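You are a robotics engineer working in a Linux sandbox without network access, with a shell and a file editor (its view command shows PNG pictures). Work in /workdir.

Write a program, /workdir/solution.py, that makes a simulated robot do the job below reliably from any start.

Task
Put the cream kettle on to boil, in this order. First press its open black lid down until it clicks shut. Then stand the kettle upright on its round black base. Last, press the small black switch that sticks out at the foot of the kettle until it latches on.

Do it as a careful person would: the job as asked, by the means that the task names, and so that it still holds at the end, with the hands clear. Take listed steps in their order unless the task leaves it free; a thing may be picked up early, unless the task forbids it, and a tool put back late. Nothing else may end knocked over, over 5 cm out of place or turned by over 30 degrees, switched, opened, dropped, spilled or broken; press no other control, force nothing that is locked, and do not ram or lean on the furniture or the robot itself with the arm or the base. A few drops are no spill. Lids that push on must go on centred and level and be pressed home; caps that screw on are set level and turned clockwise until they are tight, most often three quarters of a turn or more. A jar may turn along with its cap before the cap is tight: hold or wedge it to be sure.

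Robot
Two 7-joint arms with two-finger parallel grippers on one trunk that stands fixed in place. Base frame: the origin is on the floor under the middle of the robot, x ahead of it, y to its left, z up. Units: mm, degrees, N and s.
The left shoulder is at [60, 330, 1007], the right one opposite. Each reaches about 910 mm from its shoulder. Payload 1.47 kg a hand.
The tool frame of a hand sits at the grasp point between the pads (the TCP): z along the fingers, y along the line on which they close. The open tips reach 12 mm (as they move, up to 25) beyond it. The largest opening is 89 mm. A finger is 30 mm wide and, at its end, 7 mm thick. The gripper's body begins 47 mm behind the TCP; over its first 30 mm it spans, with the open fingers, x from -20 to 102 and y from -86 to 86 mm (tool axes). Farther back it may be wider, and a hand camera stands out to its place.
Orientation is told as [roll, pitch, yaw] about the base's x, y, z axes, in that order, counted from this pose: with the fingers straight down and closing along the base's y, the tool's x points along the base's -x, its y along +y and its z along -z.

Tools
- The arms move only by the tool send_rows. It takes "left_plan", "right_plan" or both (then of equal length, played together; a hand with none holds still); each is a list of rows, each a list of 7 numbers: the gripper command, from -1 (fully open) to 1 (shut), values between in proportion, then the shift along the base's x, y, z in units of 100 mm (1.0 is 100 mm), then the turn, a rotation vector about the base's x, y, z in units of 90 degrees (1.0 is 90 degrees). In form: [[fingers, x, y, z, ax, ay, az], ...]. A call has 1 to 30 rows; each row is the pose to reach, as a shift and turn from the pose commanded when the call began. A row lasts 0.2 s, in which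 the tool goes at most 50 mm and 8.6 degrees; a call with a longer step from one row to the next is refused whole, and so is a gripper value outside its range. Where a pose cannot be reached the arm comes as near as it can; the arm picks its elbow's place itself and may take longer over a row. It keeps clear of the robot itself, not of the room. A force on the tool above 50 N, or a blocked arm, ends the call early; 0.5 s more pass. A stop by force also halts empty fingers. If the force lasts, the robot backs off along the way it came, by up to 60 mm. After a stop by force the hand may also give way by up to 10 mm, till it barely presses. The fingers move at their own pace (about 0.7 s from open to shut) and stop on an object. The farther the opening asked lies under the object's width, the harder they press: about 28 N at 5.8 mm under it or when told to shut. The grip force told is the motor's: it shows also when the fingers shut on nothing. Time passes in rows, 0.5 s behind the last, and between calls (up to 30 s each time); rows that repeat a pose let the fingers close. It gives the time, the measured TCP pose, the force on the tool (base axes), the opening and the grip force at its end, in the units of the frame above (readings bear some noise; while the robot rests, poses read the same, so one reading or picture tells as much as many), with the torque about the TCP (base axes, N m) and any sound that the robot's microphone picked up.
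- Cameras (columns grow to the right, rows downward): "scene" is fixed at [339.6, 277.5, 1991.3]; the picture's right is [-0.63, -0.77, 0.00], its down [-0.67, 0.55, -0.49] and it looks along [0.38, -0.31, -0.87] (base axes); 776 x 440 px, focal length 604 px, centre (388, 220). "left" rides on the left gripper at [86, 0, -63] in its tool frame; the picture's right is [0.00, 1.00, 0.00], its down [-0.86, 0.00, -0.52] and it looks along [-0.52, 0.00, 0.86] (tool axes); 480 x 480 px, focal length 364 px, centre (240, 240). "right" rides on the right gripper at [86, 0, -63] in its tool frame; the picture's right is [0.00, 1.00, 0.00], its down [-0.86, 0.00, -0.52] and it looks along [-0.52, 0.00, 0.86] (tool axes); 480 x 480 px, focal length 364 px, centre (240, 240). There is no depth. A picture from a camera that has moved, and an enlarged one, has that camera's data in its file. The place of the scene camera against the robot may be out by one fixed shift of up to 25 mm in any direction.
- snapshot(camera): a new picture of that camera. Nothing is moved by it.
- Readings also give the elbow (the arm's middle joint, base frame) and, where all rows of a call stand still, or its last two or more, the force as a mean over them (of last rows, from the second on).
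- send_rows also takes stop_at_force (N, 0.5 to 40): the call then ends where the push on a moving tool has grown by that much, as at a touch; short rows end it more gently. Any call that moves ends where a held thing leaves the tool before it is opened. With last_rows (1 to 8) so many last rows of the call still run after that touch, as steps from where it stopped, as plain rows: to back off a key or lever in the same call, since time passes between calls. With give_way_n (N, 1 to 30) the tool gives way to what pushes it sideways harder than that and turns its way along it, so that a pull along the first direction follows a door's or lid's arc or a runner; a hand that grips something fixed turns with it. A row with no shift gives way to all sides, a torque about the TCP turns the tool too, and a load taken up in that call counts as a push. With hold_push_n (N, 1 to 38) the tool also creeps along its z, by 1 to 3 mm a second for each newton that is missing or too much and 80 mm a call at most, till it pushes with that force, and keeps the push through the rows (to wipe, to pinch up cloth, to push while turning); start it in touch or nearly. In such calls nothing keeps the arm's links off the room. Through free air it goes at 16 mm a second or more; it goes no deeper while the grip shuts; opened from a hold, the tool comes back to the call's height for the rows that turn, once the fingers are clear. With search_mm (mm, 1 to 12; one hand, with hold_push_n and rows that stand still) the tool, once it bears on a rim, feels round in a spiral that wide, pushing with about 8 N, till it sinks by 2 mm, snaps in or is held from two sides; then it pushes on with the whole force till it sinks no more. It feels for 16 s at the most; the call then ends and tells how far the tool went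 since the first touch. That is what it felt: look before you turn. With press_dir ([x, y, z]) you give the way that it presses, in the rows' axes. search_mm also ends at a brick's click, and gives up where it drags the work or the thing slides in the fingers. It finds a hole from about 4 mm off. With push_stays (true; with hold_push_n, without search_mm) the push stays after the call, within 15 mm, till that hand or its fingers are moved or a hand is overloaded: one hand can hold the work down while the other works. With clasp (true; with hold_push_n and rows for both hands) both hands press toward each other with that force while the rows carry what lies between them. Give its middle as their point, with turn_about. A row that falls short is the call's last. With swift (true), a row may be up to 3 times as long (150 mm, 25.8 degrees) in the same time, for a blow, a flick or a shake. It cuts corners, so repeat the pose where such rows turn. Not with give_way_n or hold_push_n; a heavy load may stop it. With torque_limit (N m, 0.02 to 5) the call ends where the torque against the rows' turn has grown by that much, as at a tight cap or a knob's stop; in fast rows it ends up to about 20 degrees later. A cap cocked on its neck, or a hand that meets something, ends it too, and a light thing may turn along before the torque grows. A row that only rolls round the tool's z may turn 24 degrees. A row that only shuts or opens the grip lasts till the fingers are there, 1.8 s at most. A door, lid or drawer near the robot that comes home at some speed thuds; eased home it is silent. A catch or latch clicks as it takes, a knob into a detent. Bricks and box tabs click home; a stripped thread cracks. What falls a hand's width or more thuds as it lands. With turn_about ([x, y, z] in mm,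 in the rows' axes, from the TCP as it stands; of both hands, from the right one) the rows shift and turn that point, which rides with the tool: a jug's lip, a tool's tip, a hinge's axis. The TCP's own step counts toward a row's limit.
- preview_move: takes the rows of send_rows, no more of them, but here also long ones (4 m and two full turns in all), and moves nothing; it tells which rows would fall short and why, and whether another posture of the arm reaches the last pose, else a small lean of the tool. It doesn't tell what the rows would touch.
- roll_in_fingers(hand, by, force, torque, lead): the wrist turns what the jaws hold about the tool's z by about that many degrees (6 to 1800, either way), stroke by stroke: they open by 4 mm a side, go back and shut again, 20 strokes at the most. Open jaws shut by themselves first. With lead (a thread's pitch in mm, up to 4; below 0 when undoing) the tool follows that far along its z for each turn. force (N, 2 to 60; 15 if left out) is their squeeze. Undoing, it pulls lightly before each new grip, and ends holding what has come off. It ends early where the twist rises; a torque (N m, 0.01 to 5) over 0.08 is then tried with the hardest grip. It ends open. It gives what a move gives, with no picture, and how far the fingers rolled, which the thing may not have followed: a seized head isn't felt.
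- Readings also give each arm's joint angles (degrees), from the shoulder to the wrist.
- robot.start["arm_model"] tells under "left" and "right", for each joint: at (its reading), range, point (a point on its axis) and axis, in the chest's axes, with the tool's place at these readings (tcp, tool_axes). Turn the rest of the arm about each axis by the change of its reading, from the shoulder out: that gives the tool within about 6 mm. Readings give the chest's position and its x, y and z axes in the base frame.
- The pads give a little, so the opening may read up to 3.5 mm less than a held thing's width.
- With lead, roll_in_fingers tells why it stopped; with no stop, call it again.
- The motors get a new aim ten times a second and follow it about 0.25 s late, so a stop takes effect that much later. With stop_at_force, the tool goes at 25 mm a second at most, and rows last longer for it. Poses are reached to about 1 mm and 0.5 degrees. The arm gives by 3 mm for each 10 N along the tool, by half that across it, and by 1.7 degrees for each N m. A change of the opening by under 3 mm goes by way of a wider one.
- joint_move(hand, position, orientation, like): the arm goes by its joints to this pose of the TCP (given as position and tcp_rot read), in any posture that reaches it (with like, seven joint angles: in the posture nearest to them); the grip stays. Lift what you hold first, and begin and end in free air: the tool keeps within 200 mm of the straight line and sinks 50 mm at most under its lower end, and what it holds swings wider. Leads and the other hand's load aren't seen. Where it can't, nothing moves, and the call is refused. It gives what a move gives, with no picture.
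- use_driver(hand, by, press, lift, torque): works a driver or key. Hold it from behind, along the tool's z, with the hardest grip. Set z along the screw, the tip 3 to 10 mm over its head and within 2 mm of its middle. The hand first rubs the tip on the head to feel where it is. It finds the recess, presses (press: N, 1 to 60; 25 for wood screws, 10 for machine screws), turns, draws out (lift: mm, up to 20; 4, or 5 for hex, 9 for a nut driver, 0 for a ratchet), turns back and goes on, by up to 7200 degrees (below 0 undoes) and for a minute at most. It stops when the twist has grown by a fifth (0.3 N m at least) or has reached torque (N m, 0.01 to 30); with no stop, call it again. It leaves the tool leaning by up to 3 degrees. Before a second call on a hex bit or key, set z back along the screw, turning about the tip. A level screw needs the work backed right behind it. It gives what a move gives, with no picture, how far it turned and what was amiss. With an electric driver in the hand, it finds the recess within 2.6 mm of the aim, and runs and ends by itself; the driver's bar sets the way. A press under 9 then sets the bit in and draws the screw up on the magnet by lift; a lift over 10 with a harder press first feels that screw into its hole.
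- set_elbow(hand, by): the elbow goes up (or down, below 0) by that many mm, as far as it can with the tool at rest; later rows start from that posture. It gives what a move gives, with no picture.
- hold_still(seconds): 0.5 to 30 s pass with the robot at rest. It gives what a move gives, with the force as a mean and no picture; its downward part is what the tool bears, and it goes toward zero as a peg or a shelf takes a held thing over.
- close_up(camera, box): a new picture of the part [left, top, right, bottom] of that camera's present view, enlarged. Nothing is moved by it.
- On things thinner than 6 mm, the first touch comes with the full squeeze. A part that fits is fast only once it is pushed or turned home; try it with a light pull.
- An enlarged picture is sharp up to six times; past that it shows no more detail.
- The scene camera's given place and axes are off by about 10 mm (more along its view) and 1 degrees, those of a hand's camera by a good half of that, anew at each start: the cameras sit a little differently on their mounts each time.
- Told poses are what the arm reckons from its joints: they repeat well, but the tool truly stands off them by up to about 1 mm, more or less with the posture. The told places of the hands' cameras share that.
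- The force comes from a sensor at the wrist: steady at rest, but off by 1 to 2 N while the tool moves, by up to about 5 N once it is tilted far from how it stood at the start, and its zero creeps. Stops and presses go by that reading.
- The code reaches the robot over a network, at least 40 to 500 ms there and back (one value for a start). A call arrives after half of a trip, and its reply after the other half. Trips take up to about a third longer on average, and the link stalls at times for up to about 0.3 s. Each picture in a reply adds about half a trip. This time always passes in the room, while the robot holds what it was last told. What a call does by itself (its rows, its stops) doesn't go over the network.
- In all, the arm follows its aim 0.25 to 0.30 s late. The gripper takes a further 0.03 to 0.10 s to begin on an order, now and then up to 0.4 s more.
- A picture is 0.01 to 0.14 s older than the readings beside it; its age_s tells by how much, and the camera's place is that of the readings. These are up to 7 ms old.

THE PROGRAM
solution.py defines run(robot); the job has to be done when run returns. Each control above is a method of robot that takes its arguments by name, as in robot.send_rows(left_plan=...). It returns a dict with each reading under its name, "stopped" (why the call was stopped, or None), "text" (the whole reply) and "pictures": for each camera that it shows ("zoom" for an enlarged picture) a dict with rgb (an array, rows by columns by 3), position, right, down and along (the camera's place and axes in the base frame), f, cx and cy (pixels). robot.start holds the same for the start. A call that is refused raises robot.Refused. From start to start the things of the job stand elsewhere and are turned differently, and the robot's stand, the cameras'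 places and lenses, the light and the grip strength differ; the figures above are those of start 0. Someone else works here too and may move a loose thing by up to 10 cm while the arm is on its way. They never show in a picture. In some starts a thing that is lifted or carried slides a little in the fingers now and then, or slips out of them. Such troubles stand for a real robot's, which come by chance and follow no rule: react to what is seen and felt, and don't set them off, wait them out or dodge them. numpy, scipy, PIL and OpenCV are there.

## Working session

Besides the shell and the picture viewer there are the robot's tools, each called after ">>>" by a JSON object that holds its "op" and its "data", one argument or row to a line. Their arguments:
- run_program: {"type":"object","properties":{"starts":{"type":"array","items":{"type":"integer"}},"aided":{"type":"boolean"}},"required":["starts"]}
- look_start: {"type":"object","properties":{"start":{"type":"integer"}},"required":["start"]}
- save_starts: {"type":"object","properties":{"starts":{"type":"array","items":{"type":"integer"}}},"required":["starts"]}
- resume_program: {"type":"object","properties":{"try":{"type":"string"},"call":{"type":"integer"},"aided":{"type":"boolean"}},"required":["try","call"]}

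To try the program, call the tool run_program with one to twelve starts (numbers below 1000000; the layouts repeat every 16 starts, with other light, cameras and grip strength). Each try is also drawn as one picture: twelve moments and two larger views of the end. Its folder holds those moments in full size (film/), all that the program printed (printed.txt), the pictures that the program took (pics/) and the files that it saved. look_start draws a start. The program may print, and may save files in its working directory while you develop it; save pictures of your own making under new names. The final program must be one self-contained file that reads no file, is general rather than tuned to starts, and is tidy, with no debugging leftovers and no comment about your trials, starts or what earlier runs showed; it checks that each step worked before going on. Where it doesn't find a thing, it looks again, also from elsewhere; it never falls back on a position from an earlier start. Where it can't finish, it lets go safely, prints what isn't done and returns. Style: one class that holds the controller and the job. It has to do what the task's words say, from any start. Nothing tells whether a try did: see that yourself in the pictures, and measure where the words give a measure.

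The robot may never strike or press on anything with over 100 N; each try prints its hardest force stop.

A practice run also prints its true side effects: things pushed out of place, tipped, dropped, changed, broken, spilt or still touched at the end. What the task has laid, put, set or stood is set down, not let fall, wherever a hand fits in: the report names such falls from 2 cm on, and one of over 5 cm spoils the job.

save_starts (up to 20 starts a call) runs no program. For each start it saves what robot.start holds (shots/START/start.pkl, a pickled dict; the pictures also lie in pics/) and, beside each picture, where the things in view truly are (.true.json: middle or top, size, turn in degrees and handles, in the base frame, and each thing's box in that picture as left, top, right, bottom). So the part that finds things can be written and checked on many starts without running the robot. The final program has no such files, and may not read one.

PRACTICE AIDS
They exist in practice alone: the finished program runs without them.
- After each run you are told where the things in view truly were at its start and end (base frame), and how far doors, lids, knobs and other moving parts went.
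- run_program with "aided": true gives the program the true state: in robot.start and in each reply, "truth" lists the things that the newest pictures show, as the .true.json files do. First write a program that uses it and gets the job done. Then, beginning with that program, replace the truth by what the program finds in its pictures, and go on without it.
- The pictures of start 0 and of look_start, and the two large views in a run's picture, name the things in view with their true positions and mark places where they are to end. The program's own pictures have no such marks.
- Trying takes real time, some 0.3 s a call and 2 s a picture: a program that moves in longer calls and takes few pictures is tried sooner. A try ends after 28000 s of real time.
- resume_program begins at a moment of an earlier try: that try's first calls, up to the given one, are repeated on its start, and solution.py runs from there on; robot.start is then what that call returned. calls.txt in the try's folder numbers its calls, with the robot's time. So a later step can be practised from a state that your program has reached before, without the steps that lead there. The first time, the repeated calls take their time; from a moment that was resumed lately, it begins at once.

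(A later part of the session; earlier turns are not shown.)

View /workdir/pics/sheet0.png

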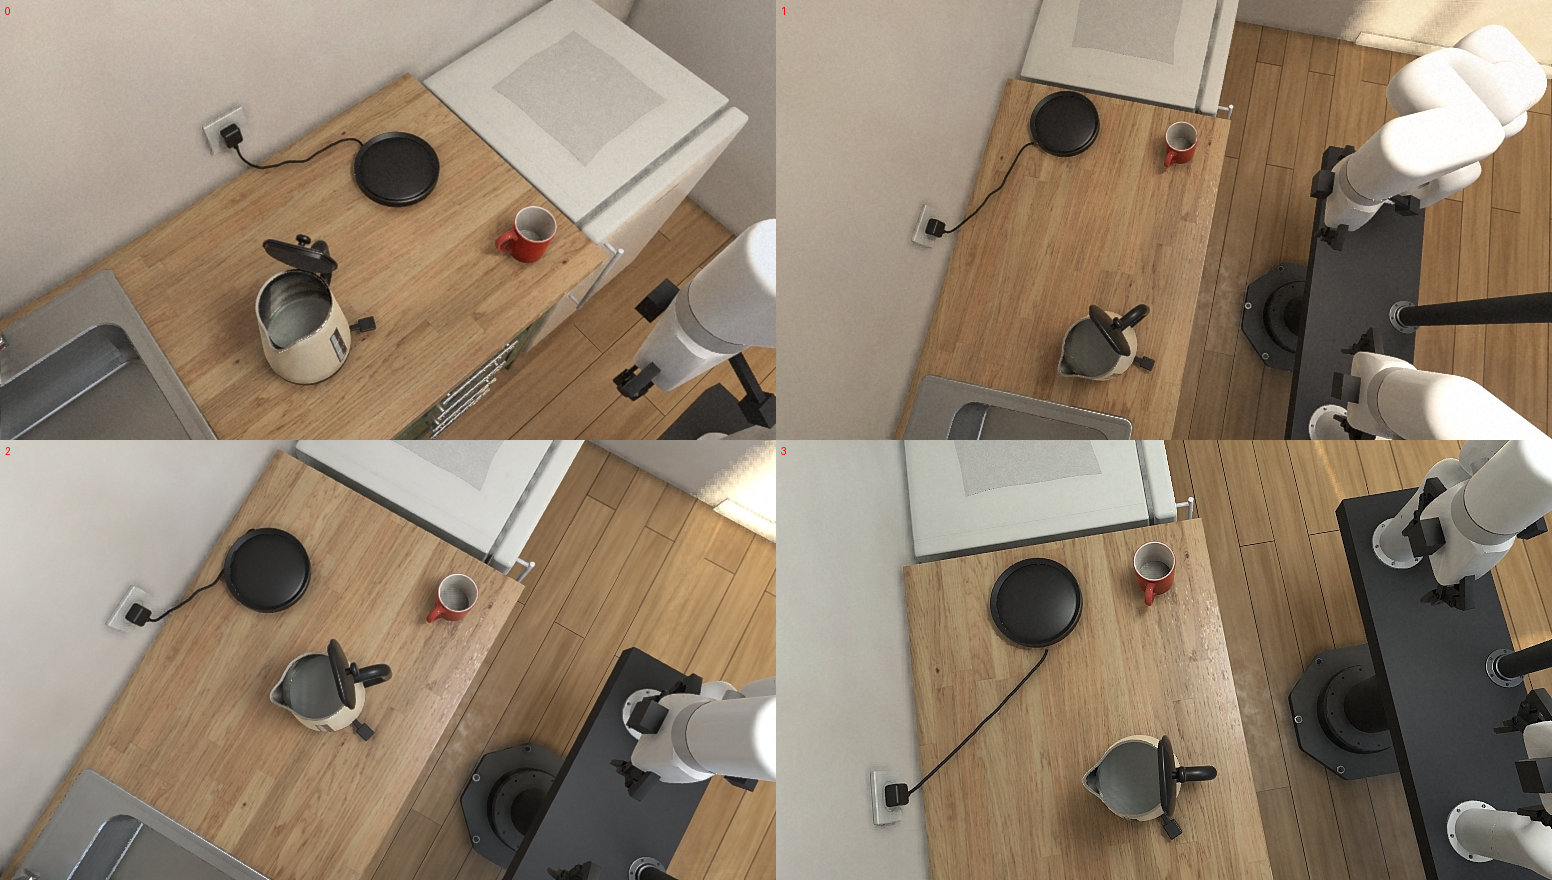

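View /workdir/pics/sheet1.png

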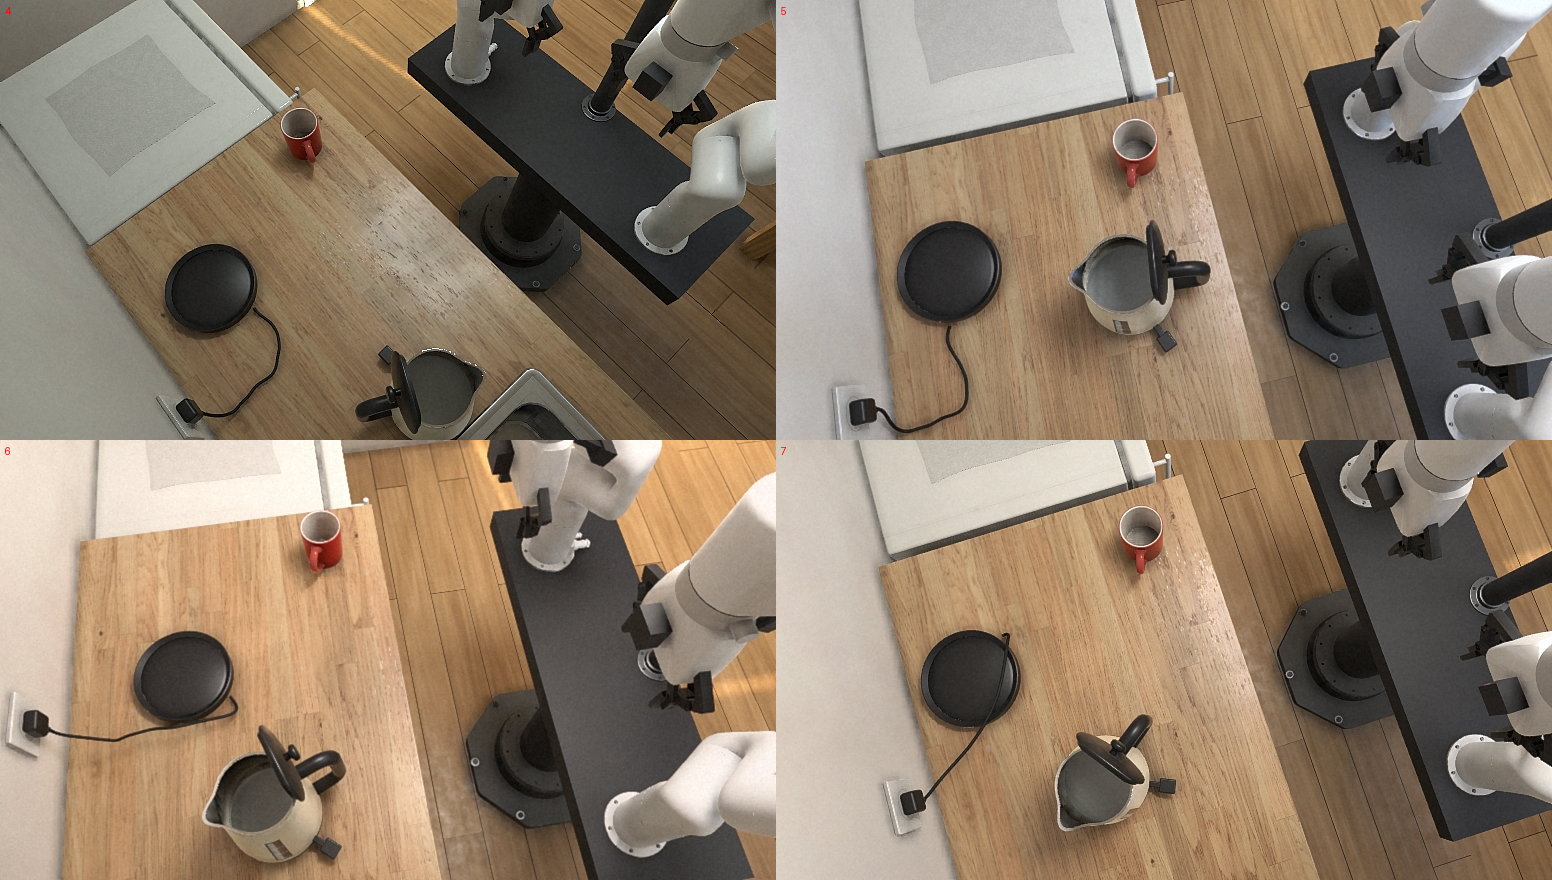

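View /workdir/pics/sheet2.png

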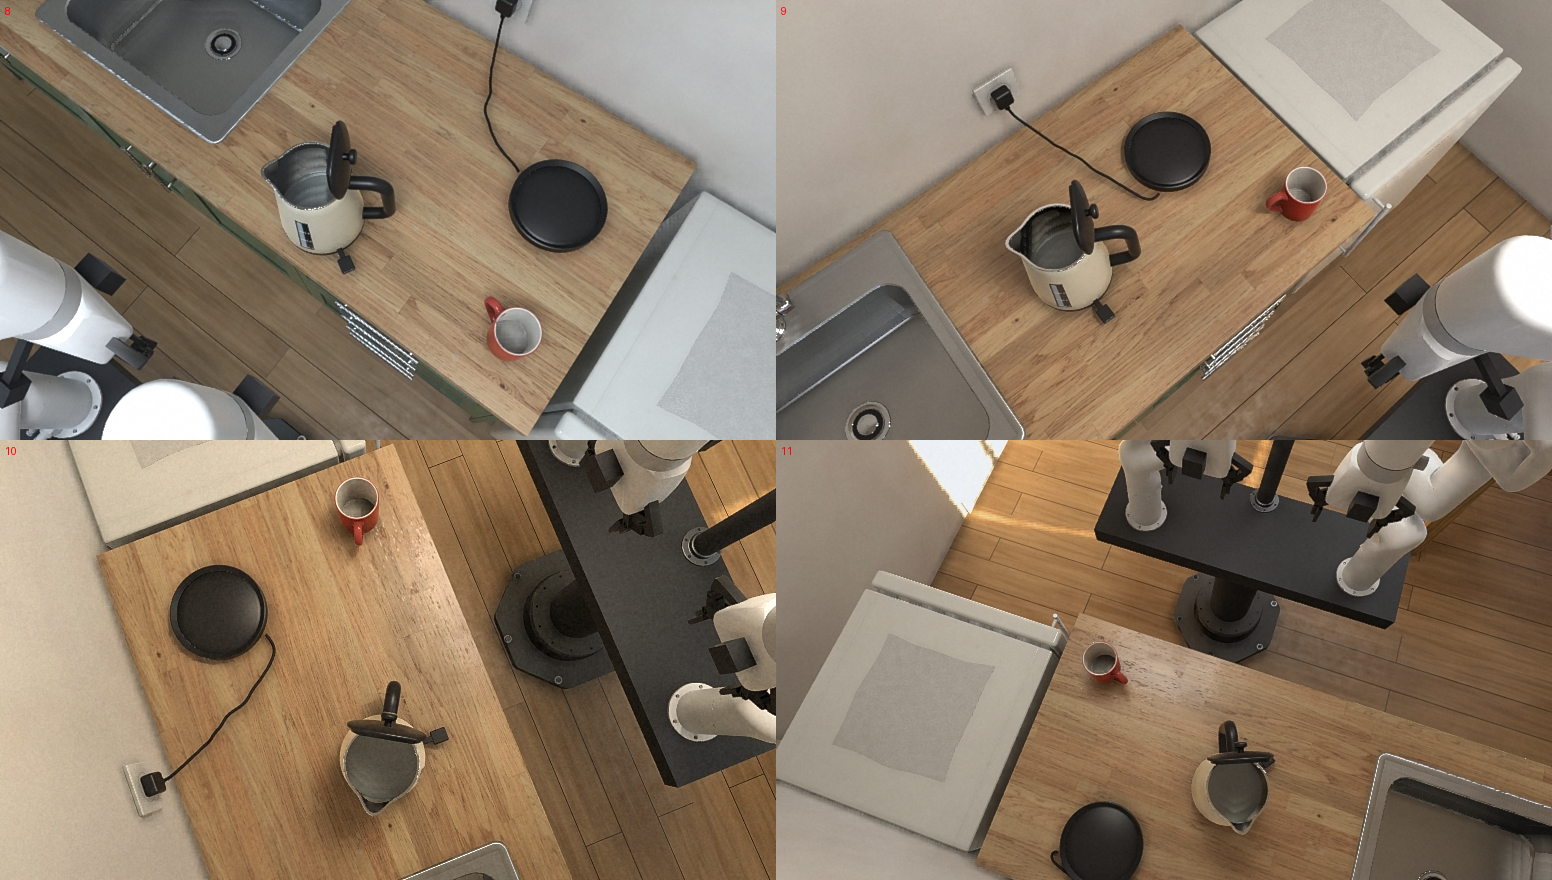

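View /workdir/pics/sheet3.png

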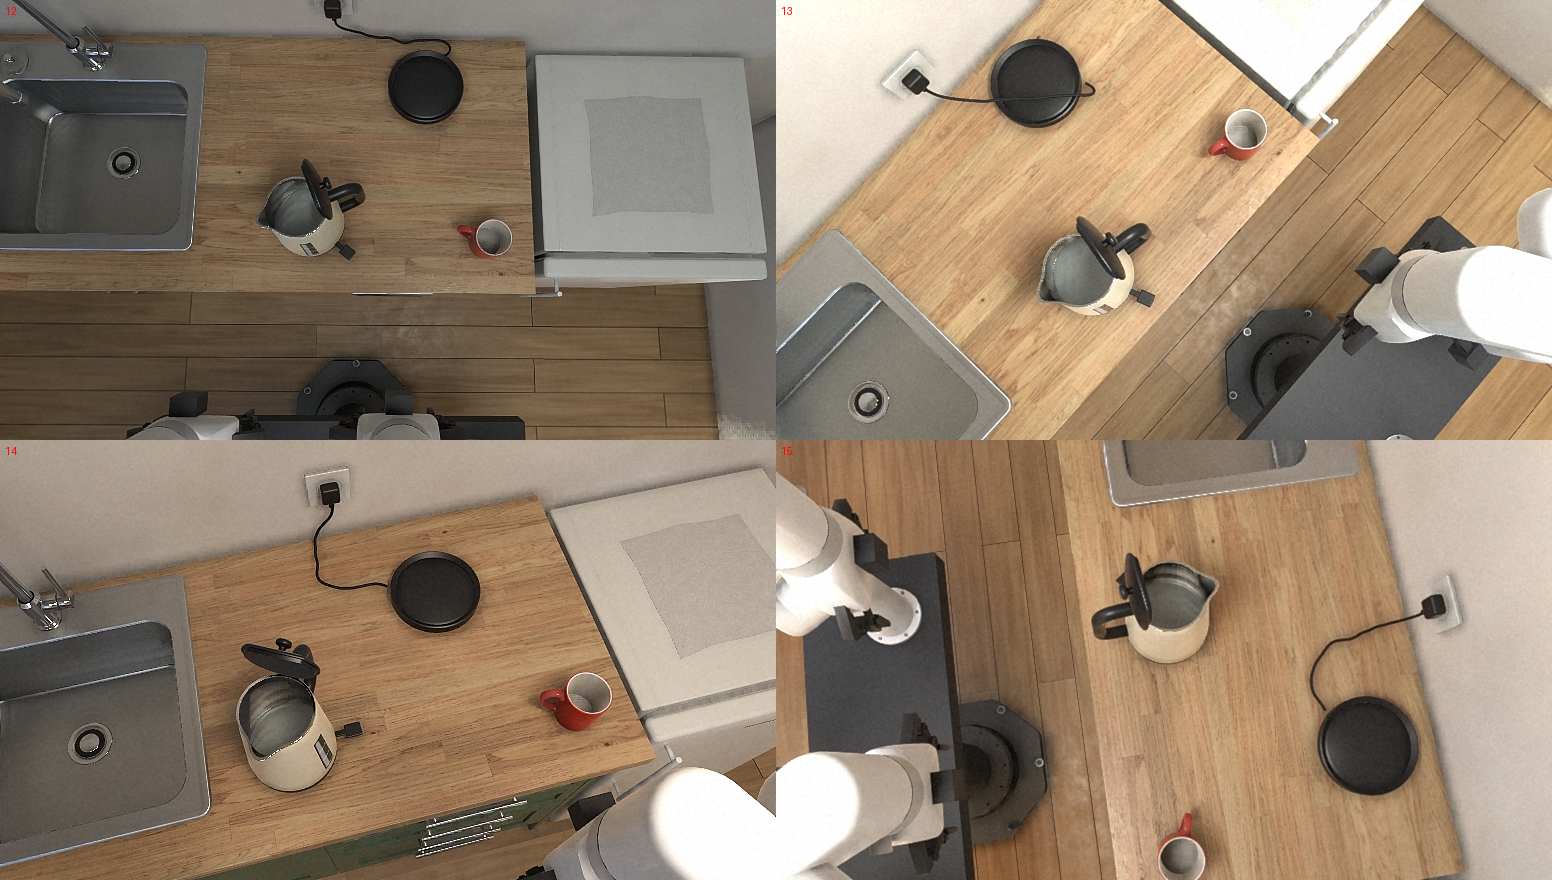

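```bash
mkdir -p /workdir/dev && cd /workdir && cat > dev/base.py <<'E'
import json, pickle
import numpy as np
from scipy.spatial.transform import Rotation as Rot
R0=np.diag([-1.,1.,-1.])
def rpy2R(r): return Rot.from_euler('xyz',r,degrees=True).as_matrix()@R0
def R2rpy(R): return Rot.from_matrix(R@R0).as_euler('xyz',degrees=True)
def unit(a): return np.array([np.cos(np.radians(a)),np.sin(np.radians(a)),0.])
def aim(az,pitch,roll=0.):
    """z along heading az, pitch below horizontal, camera on top for roll 0"""
    p=np.radians(pitch)
    z=unit(az)*np.cos(p)+np.array([0,0,-np.sin(p)])
    x=unit(az)*np.sin(p)+np.array([0,0,np.cos(p)])
    return np.column_stack([x,np.cross(z,x),z])@Rot.from_euler('z',roll,degrees=True).as_matrix()
class Bot:
    def __init__(s,robot):
        s.r=robot; s.last=robot.start; s.grip={'left':-1,'right':-1}; s.n=0; s.log=[]
    def pose(s,h): return np.array(s.last[h+'_position'],float), rpy2R(s.last[h+'_tcp_rot'])
    def note(s,tag,out,h=None):
        s.last=out if 'left_position' in out else s.last
        if h: print(tag,'t',out.get('time'),out.get(h+'_position'),out.get(h+'_tcp_rot'),'F',out.get(h+'_ft_force'),'T',out.get(h+'_wrist_torque'),'w',out.get(h+'_width'),'J',out.get(h+'_joint angles'),'stop',out.get('stopped'),[l for l in out['text'].split('\n') if not l.startswith(('left_','right_','chest','time'))])
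        return out
    def rows(s,h,p,R,step=40,turn=7,grip=None):
        p0,Ra=s.pose(h); d=np.asarray(p)-p0; w=Rot.from_matrix(R@Ra.T).as_rotvec(degrees=True)
        n=int(max(1,np.ceil(np.linalg.norm(d)/step),np.ceil(np.linalg.norm(w)/turn)))
        g=s.grip[h] if grip is None else grip
        return [[g,*(d*i/n/100),*(w*i/n/90)] for i in range(1,n+1)]
    def move(s,h,p,R=None,step=40,turn=7,grip=None,tag='move',**k):
        if R is None: R=s.pose(h)[1]
        if grip is not None: s.grip[h]=grip
        for _ in range(8):
            rows=s.rows(h,p,R,step,turn)
            out=s.note(tag,s.r.send_rows(**{h+'_plan':[[float(v) for v in r] for r in rows[:30]]},**k),h)
            if len(rows)<=30 or out['stopped']: break
        return out
    def fingers(s,h,g,n=5):
        s.grip[h]=g
        return s.note('fingers',s.r.send_rows(**{h+'_plan':[[g,0,0,0,0,0,0]]*n}),h)
    def jmove(s,h,p,R,**k):
        try: return s.note('jmove',s.r.joint_move(hand=h,position=[float(v) for v in p],orientation=[float(v) for v in R2rpy(R)],**k),h)
        except s.r.Refused as e: print('refused',e)
    def keep(s,name,out):
        pickle.dump(dict(out,reading={k:v for k,v in s.last.items() if k!='pictures'}),open(f'k_{s.n:02d}_{name}.pkl','wb')); s.n+=1
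        return out
    def snap(s,cam,name=''): return s.keep(cam+name,s.r.snapshot(camera=cam))
    def zoom(s,cam,box,name=''): return s.keep(cam+'z'+name,s.r.close_up(camera=cam,box=[int(v) for v in box]))
def thing(out,name):
    t=out['truth']
    if isinstance(t,dict): t=t.get('things',t)
    for x in t:
        if x['name']==name: return x
E
cat > dev/x1.py <<'E'
def run(robot):
    b=Bot(robot)
    print(robot.start['truth'])
    k=thing(robot.start,'kettle'); yaw=k['yaw']; c=np.array(k['centre'])-31.5*unit(yaw); c[2]=910
    o=b.zoom('scene',[290,280,450,420]); print(o['text'], o.keys(), {a:(v if a!='rgb' else v.shape) for a,v in o['pictures']['zoom'].items()})
    o=b.zoom('scene',[200,100,330,230])
    o=b.snap('scene'); print(o['text'], o.keys())
    h='right'
    o=b.jmove(h,[400,-200,1250],aim(0,60)); print(o['text'], o.keys())
    for az,pitch,dist,z in [(60,20,260,1060),(75,0,250,1020),(45,40,230,1150),(30,20,300,1100)]:
        p=c-unit(az)*dist; p[2]=z
        o=b.move(h,p+[0,0,150],aim(az,pitch)); 
        o=b.move(h,p+[0,0,60],aim(az,pitch)); print(o['text'],o.keys(),o['pictures'].keys())
        b.snap(h)
        o=b.move(h,p+[0,0,150],aim(az,pitch)); 
        b.snap(h)
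E
cat dev/base.py dev/x1.py > solution.py
```

```text
(no output)
```

>>> {"op": "run_program", "data": {
  "starts": [3],
  "aided": true
}}

```text
start 3: the program ran to its end; ended at 31 s after 24 calls; force stops 0; side effects: none; picture: runs/002_start3/film.png
truly, at the start (base frame, mm): kettle lid middle [686.0, 104.0, 1166.0], turned to 81.8 degrees (shut 0.0, open 82.0); kettle middle [708.0, 102.0, 1008.0], turned 174.0 degrees; kettle base top [886.0, -273.0, 927.0], turned -41.0 degrees; kettle switch middle [694.0, 201.0, 932.0], turned to 0.0 degrees (shut 0.0, open 14.0)
truly, at the end (base frame, mm): kettle lid middle [686.0, 104.0, 1166.0], turned to 81.8 degrees (shut 0.0, open 82.0); kettle middle [708.0, 102.0, 1008.0], turned 174.0 degrees; kettle base top [886.0, -273.0, 927.0], turned -41.0 degrees; kettle switch middle [694.0, 201.0, 932.0], turned to 0.0 degrees (shut 0.0, open 14.0); mug middle [650.0, -270.0, 957.0], turned 70.0 degrees
truly, parts that move: kettle lid turns from 0 (shut) to 82 (open) degrees: 81.8 at the start, 81.8 to 81.8 on the way, 81.8 at the end; kettle switch turns from 0 (shut) to 14 (open) degrees: 0 at the start, 0 to 0 on the way, 0 at the end; top sink unit drawer slides from 0 (shut) to 475 (open) mm: 0 at the start, 0 to 0 on the way, 0 at the end
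tcp_rot', 'left_ft_force', 'left_wrist_torque', 'left_width', 'left_finger_force', 'left_joint angles', 'left_elbow', 'right_position', 'right_tcp_rot', 'right_ft_force', 'right_wrist_torque', 'right_width', 'right_finger_force', 'right_joint angles', 'right_elbow', "right joints allow a turn about the tool's z of", 'chest position', 'chest axes', 'truth', 'pictures']) dict_keys([])
move t 24.9 [576.0, -63.4, 1299.3] [0.2, 49.8, -134.6] F [0.0, -0.1, -0.6] T [0.06, -0.05, 0.01] w 88.8 J [72.1, -10.6, -43.8, 93.2, 10.3, 47.3, -23.5] stop None ["right joints allow a turn about the tool's z of: [200.0, -190.0]"]
move t 27.0 [480.3, -52.0, 1250.4] [-0.1, 69.8, -150.3] F [0.0, 0.0, -0.6] T [0.04, -0.04, 0.0] w 88.8 J [34.5, -30.6, -3.2, 135.7, -25.8, 5.5, 24.9] stop None ["right joints allow a turn about the tool's z of: [220.0, -230.0]"]
move t 28.5 [479.2, -50.9, 1160.4] [-1.2, 70.2, -151.2] F [0.1, 0.2, -0.8] T [0.06, -0.09, 0.0] w 88.8 J [16.3, -27.3, 10.0, 147.8, -28.3, -12.9, 30.8] stop None ["right joints allow a turn about the tool's z of: [240.0, -290.0]"]
time: 28.5
left_position: [273.4, 168.2, 1333.0]
left_tcp_rot: [0.0, 0.0, 0.0]
left_ft_force: [0.4, -0.1, -0.2]
left_wrist_torque: [0.0, 0.07, 0.01]
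left_width: 88.8
left_finger_force: 0.1
left_joint angles: [51.9, -15.2, -9.3, 65.8, -3.1, 129.3, -139.1]
left_elbow: [50.0, 357.1, 1302.8]
right_position: [479.2, -50.9, 1160.4]
right_tcp_rot: [-1.2, 70.2, -151.2]
right_ft_force: [0.1, 0.2, -0.8]
right_wrist_torque: [0.06, -0.09, 0.0]
right_width: 88.8
right_finger_force: 0.1
right_joint angles: [16.3, -27.3, 10.0, 147.8, -28.3, -12.9, 30.8]
right_elbow: [-27.0, -346.0, 1291.1]
right joints allow a turn about the tool's z of: [240.0, -290.0]
chest position: [0.0, 0.0, 1007.2]
chest axes: [[1.0, 0.0, 0.0], [0.0, 1.0, 0.0], [0.0, 0.0, 1.0]] dict_keys(['stopped', 'text', 'time', 'left_position', 'left_tcp_rot', 'left_ft_force', 'left_wrist_torque', 'left_width', 'left_finger_force', 'left_joint angles', 'left_elbow', 'right_position', 'right_tcp_rot', 'right_ft_force', 'right_wrist_torque', 'right_width', 'right_finger_force', 'right_joint angles', 'right_elbow', "right joints allow a turn about the tool's z of", 'chest position', 'chest axes', 'truth', 'pictures']) dict_keys([])
move t 30.4 [480.2, -51.7, 1249.9] [0.2, 70.0, -150.0] F [0.3, -0.4, -0.7] T [0.07, -0.06, 0.06] w 88.8 J [36.8, -30.5, -5.7, 135.4, -31.2, 5.7, 29.0] stop None ["right joints allow a turn about the tool's z of: [220.0, -230.0]"]
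```

```bash
cd /workdir; ls runs runs/002_start3 runs/002_start3/pics; cut -c1-330 runs/002_start3/printed.txt | grep -v '^left_\|^right_\|^chest\|^time' | head -40; cat runs/002_start3/calls.txt | cut -c1-150 | head -8
```

```text
runs:
002_start3

runs/002_start3:
calls.txt
film
film.png
k_00_scenez.pkl
k_01_scenez.pkl
k_02_scene.pkl
k_03_right.pkl
k_04_right.pkl
k_05_right.pkl
k_06_right.pkl
k_07_right.pkl
k_08_right.pkl
k_09_right.pkl
k_10_right.pkl
pics
printed.txt
solution.py

runs/002_start3/pics:
000_left.json
000_left.png
000_right.json
000_right.png
000_scene.json
000_scene.png
001_zoom.json
001_zoom.png
002_zoom.json
002_zoom.png
003_scene.json
003_scene.png
008_right.json
008_right.png
010_right.json
010_right.png
014_right.json
014_right.png
016_right.json
016_right.png
020_right.json
020_right.png
022_right.json
022_right.png
026_right.json
026_right.png
028_right.json
028_right.png
[{'name': 'kettle lid', 'centre': [686.0, 104.0, 1166.0], 'handles': [[665.0, 107.0, 1186.0]], 'moves': 'turns', 'axis': [-0.11, -0.99, 0.0], 'pivot': [678.0, 105.0, 1109.0], 'now': 81.8, 'shut_open': [0.0, 82.0]}, {'name': 'kettle', 'centre': [708.0, 102.0, 1008.0], 'size': [219.0, 156.0, 196.0], 'yaw': 174.0, 'tilt': 0, 'foot_
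3.14 times; it has an f, cx and cy of its own dict_keys(['stopped', 'text', '3.14 times; it has an f, cx and cy of its own', 'truth', 'pictures']) {'position': array([ 686.6,  114.6, 2042.7]), 'right': array([-0.9834,  0.1813,  0.    ]), 'down': array([ 0.1781,  0.9661, -0.1871]), 'along': array([-0.0339, -0.184 , -0.9823]), 'f'
taken dict_keys(['stopped', 'text', 'taken', 'truth', 'pictures'])
jmove t 5.5 [400.3, -200.0, 1249.8] [0.0, 30.2, 179.9] F [-0.1, -0.2, -0.3] T [0.03, -0.03, 0.03] w 88.8 J [19.6, -36.6, 5.7, 112.9, -9.2, 76.1, 25.1] stop None []
move t 8.8 [609.1, -126.2, 1209.5] [0.6, 69.7, -119.3] F [0.3, -0.1, -0.4] T [0.08, 0.0, 0.04] w 88.8 J [94.4, -32.9, -68.4, 114.8, 32.5, 25.8, -70.1] stop None ["right joints allow a turn about the tool's z of: [260.0, -170.0]"]
move t 10.3 [609.0, -126.2, 1120.7] [0.0, 70.2, -119.9] F [-0.1, 0.2, -0.4] T [0.05, -0.02, -0.01] w 88.8 J [101.1, -41.2, -75.3, 124.5, 34.1, 15.0, -80.7] stop None ["right joints allow a turn about the tool's z of: [280.0, -170.0]"]
right joints allow a turn about the tool's z of: [280.0, -170.0]
move t 12.5 [609.1, -127.0, 1210.1] [-0.2, 69.9, -120.2] F [0.0, 0.2, -0.7] T [0.09, -0.03, 0.0] w 88.8 J [94.6, -33.3, -68.5, 114.8, 32.2, 25.7, -69.7] stop None ["right joints allow a turn about the tool's z of: [260.0, -170.0]"]
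move t 14.8 [675.3, -142.6, 1170.2] [106.9, 90.0, 1.9] F [-0.4, 0.3, -0.5] T [0.07, -0.01, -0.06] w 88.8 J [119.0, -62.1, -86.2, 100.4, 30.4, 35.0, -92.9] stop None ["right joints allow a turn about the tool's z of: [280.0, -140.0]"]
move t 16.4 [673.9, -142.7, 1079.3] [106.5, 90.0, 1.5] F [-0.1, 0.5, -1.1] T [0.16, -0.02, -0.03] w 88.8 J [118.9, -69.3, -91.2, 106.0, 30.5, 32.0, -102.7] stop None ["right joints allow a turn about the tool's z of: [300.0, -120.0]"]
right joints allow a turn about the tool's z of: [300.0, -120.0]
move t 18.3 [675.2, -143.5, 1170.3] [15.2, 90.0, -89.9] F [-0.1, 0.0, -0.7] T [0.11, -0.01, -0.01] w 88.8 J [118.9, -61.8, -86.4, 100.4, 30.6, 35.1, -92.9] stop None ["right joints allow a turn about the tool's z of: [280.0, -140.0]"]
move t 21.2 [576.6, -63.6, 1299.5] [0.2, 50.0, -135.2] F [-0.1, -0.1, -0.7] T [0.07, -0.04, 0.0] w 88.8 J [74.3, -11.3, -45.4, 93.6, 8.5, 46.6, -21.9] stop None ["right joints allow a turn about the tool's z of: [200.0, -190.0]"]
move t 22.7 [576.7, -64.2, 1210.7] [-0.3, 50.2, -135.0] F [-0.2, 0.0, -0.5] T [0.06, -0.04, -0.01] w 88.8 J [73.0, -15.0, -44.3, 110.8, 9.5, 32.5, -25.8] stop None ["right joints allow a turn about the tool's z of: [210.0, -190.0]"]
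right joints allow a turn about the tool's z of: [210.0, -190.0]
move t 24.9 [576.0, -63.4, 1299.3] [0.2, 49.8, -134.6] F [0.0, -0.1, -0.6] T [0.06, -0.05, 0.01] w 88.8 J [72.1, -10.6, -43.8, 93.2, 10.3, 47.3, -23.5] stop None ["right joints allow a turn about the tool's z of: [200.0, -190.0]"]
move t 27.0 [480.3, -52.0, 1250.4] [-0.1, 69.8, -150.3] F [0.0, 0.0, -0.6] T [0.04, -0.04, 0.0] w 88.8 J [34.5, -30.6, -3.2, 135.7, -25.8, 5.5, 24.9] stop None ["right joints allow a turn about the tool's z of: [220.0, -230.0]"]
move t 28.5 [479.2, -50.9, 1160.4] [-1.2, 70.2, -151.2] F [0.1, 0.2, -0.8] T [0.06, -0.09, 0.0] w 88.8 J [16.3, -27.3, 10.0, 147.8, -28.3, -12.9, 30.8] stop None ["right joints allow a turn about the tool's z of: [240.0, -290.0]"]
right joints allow a turn about the tool's z of: [240.0, -290.0]
move t 30.4 [480.2, -51.7, 1249.9] [0.2, 70.0, -150.0] F [0.3, -0.4, -0.7] T [0.07, -0.06, 0.06] w 88.8 J [36.8, -30.5, -5.7, 135.4, -31.2, 5.7, 29.0] stop None ["right joints allow a turn about the tool's z of: [220.0, -230.0]"]
1 0.2 s close_up
2 0.6 s close_up
3 1.1 s snapshot
4 5.5 s joint_move
5 8.8 s send_rows
6 10.3 s send_rows
7 10.6 s snapshot
8 12.5 s send_rows
```

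```bash
cd /workdir; cat > dev/sheet.py <<'E'
import sys
from PIL import Image, ImageDraw
out=sys.argv[1]; cols=int(sys.argv[2]); fs=sys.argv[3:]
ims=[Image.open(f).convert('RGB') for f in fs]
H=min(480,max(i.height for i in ims))
ims=[i.resize((i.width*H//i.height,H)) if i.height!=H else i for i in ims]
W=max(i.width for i in ims)
S=Image.new('RGB',(W*cols,H*((len(ims)+cols-1)//cols)))
for n,(i,f) in enumerate(zip(ims,fs)):
    ImageDraw.Draw(i).text((4,4),f[-26:],fill=(255,0,0)); S.paste(i,((n%cols)*W,(n//cols)*H))
S.save(out)
E
P=runs/002_start3/pics; python3 dev/sheet.py pics/a.png 3 $P/008_right.png $P/014_right.png $P/020_right.png $P/026_right.png $P/001_zoom.png $P/002_zoom.png; cat $P/001_zoom.json; python3 -c "
from PIL import Image; print(Image.open('$P/001_zoom.png').size,Image.open('$P/002_zoom.png').size)"
```

```text
{"position": [686.6, 114.6, 2042.7], "right": [-0.9834, 0.1813, 0.0], "down": [0.1781, 0.9661, -0.1871], "along": [-0.0339, -0.184, -0.9823], "f": 1822.8, "cx": 444.6, "cy": -188.6, "age_s": 0.108}(776, 440) (776, 440)
```

View /workdir/pics/a.png

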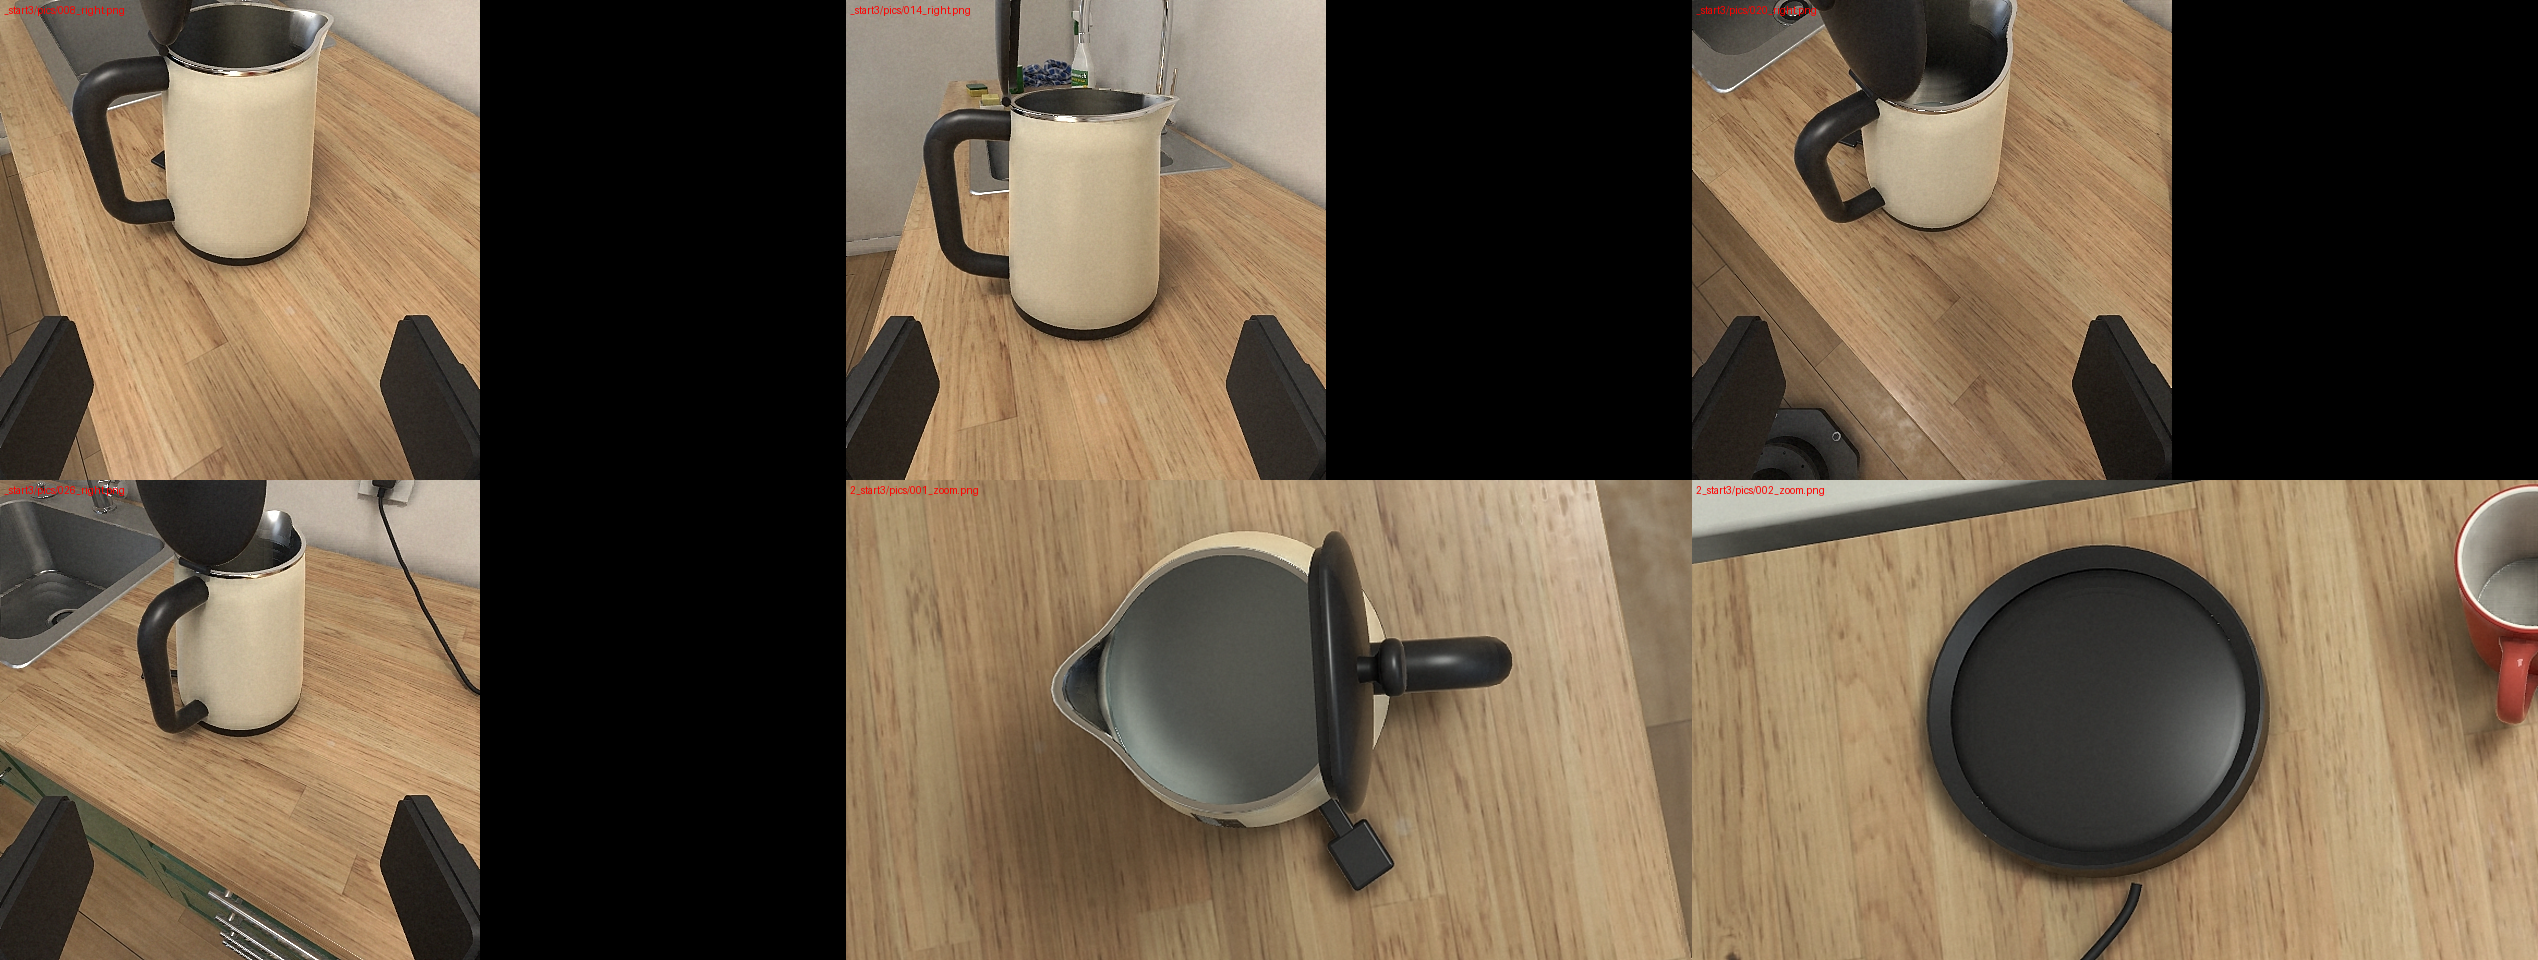

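```bash
cd /workdir; cat > dev/vis.py <<'E'
import numpy as np, cv2, pickle, json, glob
from base import *
def load(f):
    o=pickle.load(open(f,'rb')); p=list(o['pictures'].values())[0]; return p,o
def proj(c,P):
    d=np.asarray(P,float)-c['position']; z=d@c['along']
    return np.stack([c['cx']+c['f']*(d@c['right'])/z, c['cy']+c['f']*(d@c['down'])/z],-1)
def rect(c,o,u,v,ur,vr,s=3,grid=20):
    U,V=np.meshgrid(np.arange(ur[0],ur[1],1/s),np.arange(vr[1],vr[0],-1/s))
    q=proj(c,o+U[...,None]*u+V[...,None]*v).astype(np.float32)-0.5
    im=cv2.remap(c['rgb'],q[...,0],q[...,1],cv2.INTER_CUBIC)
    im=(255*(im/255.)**0.6).astype(np.uint8)
    for a in range(-400,400,grid):
        x=int((a-ur[0])*s); y=int((vr[1]-a)*s)
        if 0<=x<im.shape[1]: im[:,x]=im[:,x]*0.6+np.array([0,100,100]); cv2.putText(im,str(a),(x+1,10),0,0.35,(255,0,0))
        if 0<=y<im.shape[0]: im[y]=im[y]*0.6+np.array([0,100,100]); cv2.putText(im,str(a),(0,y-1),0,0.35,(255,0,0))
    return im
def save(f,im): cv2.imwrite(f,im[...,::-1])
E
cd dev; python3 - <<'E'
from vis import *
c0=np.array([708,102,910.])-31.5*unit(174)
p,o=load('../runs/002_start3/k_05_right.pkl'); a=rect(p,c0,unit(174),np.array([0,0,1.]),(-100,160),(-20,260))
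p,o=load('../runs/002_start3/k_06_right.pkl'); b=rect(p,c0,unit(174),np.array([0,0,1.]),(-100,160),(-20,260))
save('../pics/a.png',np.hstack([a,b]))
E
```

```text
(no output)
```

View /workdir/pics/a.png

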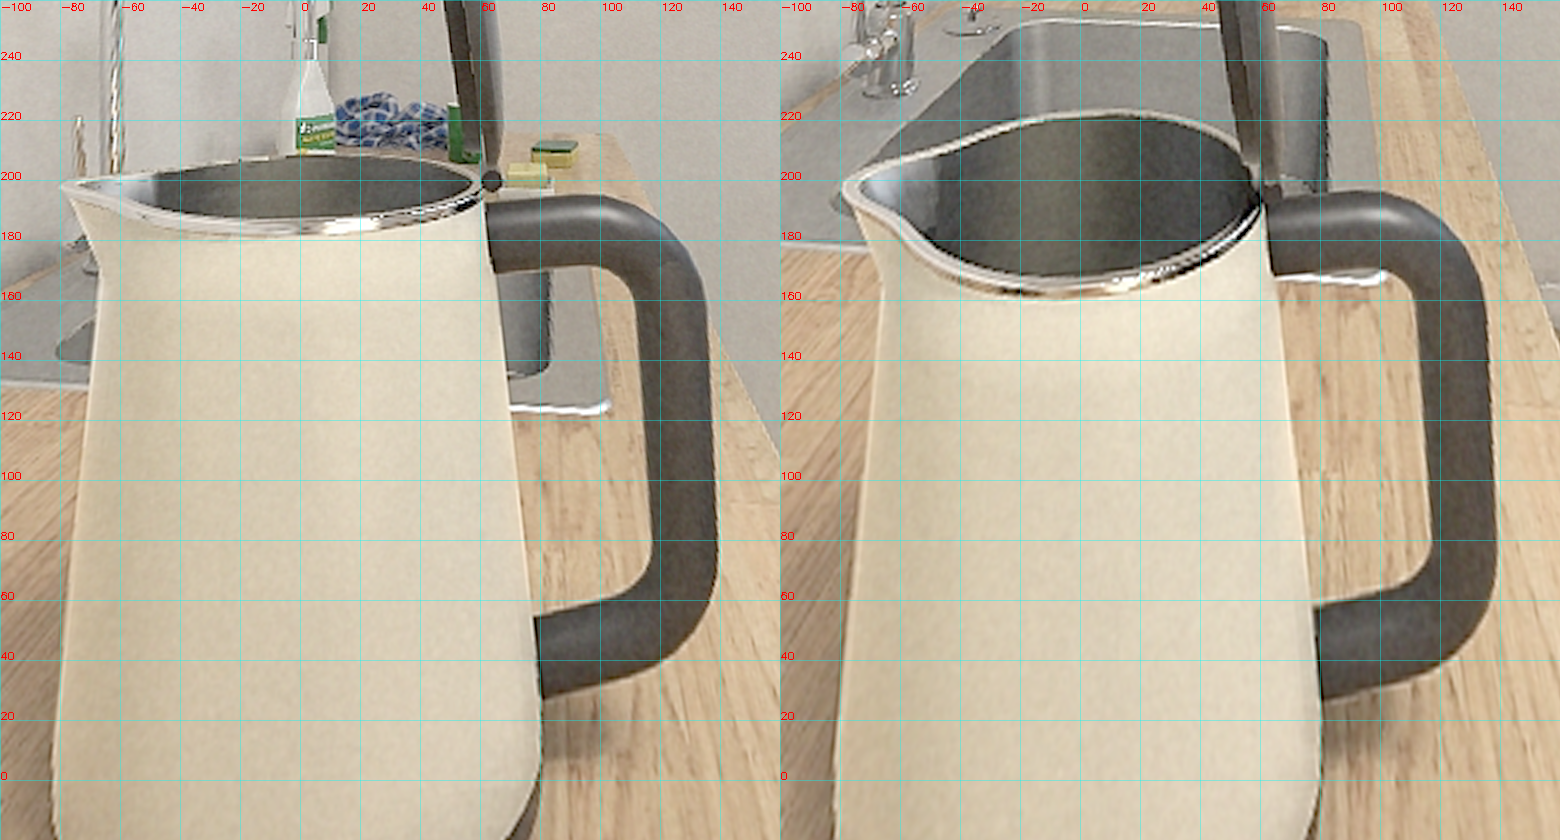

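```bash
cd /workdir; cat > dev/x2.py <<'E'
Z=np.array([0,0,1.])
def st(b,cam='scene'):
    o=b.snap(cam)
    for t in o['truth']:
        if t['name'] in('kettle','kettle lid','kettle switch'): print('   ',t['name'],t['centre'],t.get('now'),t.get('yaw'),t.get('tilt'),t.get('foot_top_z'),t.get('handles'))
def run(robot):
    b=Bot(robot)
    k=thing(robot.start,'kettle'); yaw=k['yaw']; u=unit(yaw); c=np.array(k['centre'])-31.5*u; c[2]=910
    h='right'
    b.jmove('left',[600,400,1130],aim(-65,0))
    b.fingers(h,1)
    R=aim(10,45)
    def tip(a,s=100,off=10):
        a=np.radians(a)
        return c+61*u+199*Z+s*(-u*np.cos(a)+Z*np.sin(a))+off*(u*np.sin(a)+Z*np.cos(a))-22*R[:,2]
    b.jmove(h,tip(82,100,70),R); b.snap('left'); b.snap(h)
    for a in (82,70,55,40,25,15):
        b.move(h,tip(a),R,step=10); st(b,'left')
    b.move(h,tip(15)+30*Z,R,step=10); st(b,'left')
    b.move(h,tip(15),R,step=10)
    b.move(h,tip(0)-10*Z,R,step=3,stop_at_force=5); st(b,'left')
    b.move(h,tip(0)-10*Z,R,step=3,stop_at_force=10); st(b,'left')
    b.move(h,tip(0)+80*Z,R,step=20); st(b,'left')
    b.move(h,c+250*u+280*Z,aim(10,20),grip=-1)
    R=aim(10,20)
    g=c+123*u+130*Z
    b.move(h,g-70*R[:,2],R); b.snap(h)
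    b.move(h,g+5*R[:,2],R,step=15); b.snap(h)
    b.fingers(h,1); st(b,'left')
    for dz in (5,10,20,40):
        b.move(h,g+5*R[:,2]+dz*Z,R,step=5); st(b,'left')
    b.note('hold',robot.hold_still(seconds=3),h); st(b,'left'); b.snap(h)
    b.move(h,g+5*R[:,2],R,step=5); st(b,'left')
    b.fingers(h,-1); st(b,'left')
E
cat dev/base.py dev/x2.py > solution.py
```

```text
(no output)
```

>>> {"op": "run_program", "data": {
  "starts": [3],
  "aided": true
}}

```text
start 3: the program ran to its end; ended at 66 s after 48 calls; force stops 1, the hardest at 50 N; side effects: none; picture: runs/003_start3/film.png
truly, at the start (base frame, mm): kettle lid middle [686.0, 104.0, 1166.0], turned to 81.8 degrees (shut 0.0, open 82.0); kettle middle [708.0, 102.0, 1008.0], turned 174.0 degrees; kettle base top [886.0, -273.0, 927.0], turned -41.0 degrees; kettle switch middle [694.0, 201.0, 932.0], turned to 0.0 degrees (shut 0.0, open 14.0)
truly, at the end (base frame, mm): kettle lid middle [706.0, 127.0, 1109.0], turned to -0.0 degrees (shut 0.0, open 82.0); kettle middle [678.0, 122.0, 1008.0], turned -170.0 degrees; kettle base top [886.0, -273.0, 927.0], turned -41.0 degrees; kettle switch middle [638.0, 213.0, 932.0], turned to 0.0 degrees (shut 0.0, open 14.0); mug middle [650.0, -270.0, 957.0], turned 70.0 degrees; kettle base cord middle [1004.0, -51.0, 961.0]
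truly, parts that move: kettle lid turns from 0 (shut) to 82 (open) degrees: 81.8 at the start, -0 to 81.8 on the way, -0 at the end; kettle switch turns from 0 (shut) to 14 (open) degrees: 0 at the start, 0 to 0 on the way, 0 at the end
.3, 10.2] T [0.04, 0.08, -0.04] w 12.7 J [83.5, 29.0, -51.7, 98.3, -82.7, 14.4, 113.0] stop None ["right joints allow a turn about the tool's z of: [180.0, -290.0]", 'stops so far: 1, the hardest at 50 N']
    kettle lid [706.0, 131.0, 1109.0] -0.0 None None None [[722.0, 134.0, 1132.0]]
    kettle [678.0, 126.0, 1008.0] None -169.0 0 [910.0, 1106.0] [[587.0, 107.0, 1023.0]]
    kettle switch [636.0, 216.0, 932.0] 0.0 None None None [[633.0, 219.0, 936.0]]
move t 53.9 [621.5, 111.7, 1065.9] [1.3, 69.6, -168.7] F [0.8, 0.5, -3.0] T [0.21, -0.24, 0.21] w 16.1 J [82.9, 27.0, -50.4, 98.4, -80.0, 15.3, 108.3] stop None ["right joints allow a turn about the tool's z of: [180.0, -280.0]", 'stops so far: 1, the hardest at 50 N']
    kettle lid [707.0, 128.0, 1111.0] -0.0 None None None [[723.0, 131.0, 1134.0]]
    kettle [675.0, 123.0, 1012.0] None -170.0 2 [909.0, 1114.0] [[584.0, 107.0, 1030.0]]
    kettle switch [632.0, 214.0, 937.0] 0.0 None None None [[629.0, 218.0, 942.0]]
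hold t 58.2 [621.6, 111.5, 1067.0] [1.4, 69.8, -168.4] F [0.3, 0.8, -1.8] T [0.16, -0.32, 0.27] w 14.4 J [83.0, 27.0, -50.7, 98.3, -80.6, 15.1, 108.8] stop None ['stops so far: 1, the hardest at 50 N']
    kettle lid [707.0, 128.0, 1111.0] -0.0 None None None [[724.0, 131.0, 1134.0]]
    kettle [675.0, 123.0, 1012.0] None -170.0 2 [909.0, 1114.0] [[584.0, 107.0, 1031.0]]
    kettle switch [632.0, 214.0, 938.0] 0.0 None None None [[629.0, 218.0, 942.0]]
move t 61.2 [621.9, 111.3, 1059.9] [-1.9, 70.1, -172.1] F [-3.2, -0.3, 21.4] T [-0.13, 0.36, 0.04] w 13.2 J [84.5, 28.9, -53.1, 98.4, -81.3, 13.8, 112.5] stop None ["right joints allow a turn about the tool's z of: [60.0, -290.0]", 'stops so far: 1, the hardest at 50 N']
    kettle lid [706.0, 126.0, 1109.0] -0.0 None None None [[722.0, 130.0, 1132.0]]
    kettle [678.0, 122.0, 1008.0] None -170.0 0 [910.0, 1106.0] [[586.0, 106.0, 1023.0]]
    kettle switch [638.0, 213.0, 932.0] 0.0 None None None [[635.0, 217.0, 936.0]]
fingers t 65.3 [621.8, 111.7, 1058.1] [-0.4, 69.8, -170.8] F [0.0, -0.4, -0.6] T [0.04, -0.08, 0.05] w 88.8 J [84.2, 28.7, -52.4, 98.5, -80.6, 14.4, 111.2] stop None ["right joints allow a turn about the tool's z of: [180.0, -280.0]", 'stops so far: 1, the hardest at 50 N']
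    kettle lid [706.0, 127.0, 1109.0] -0.0 None None None [[722.0, 130.0, 1132.0]]
    kettle [678.0, 122.0, 1008.0] None -170.0 0 [910.0, 1106.0] [[586.0, 106.0, 1023.0]]
    kettle switch [638.0, 213.0, 932.0] 0.0 None None None [[635.0, 217.0, 936.0]]
```

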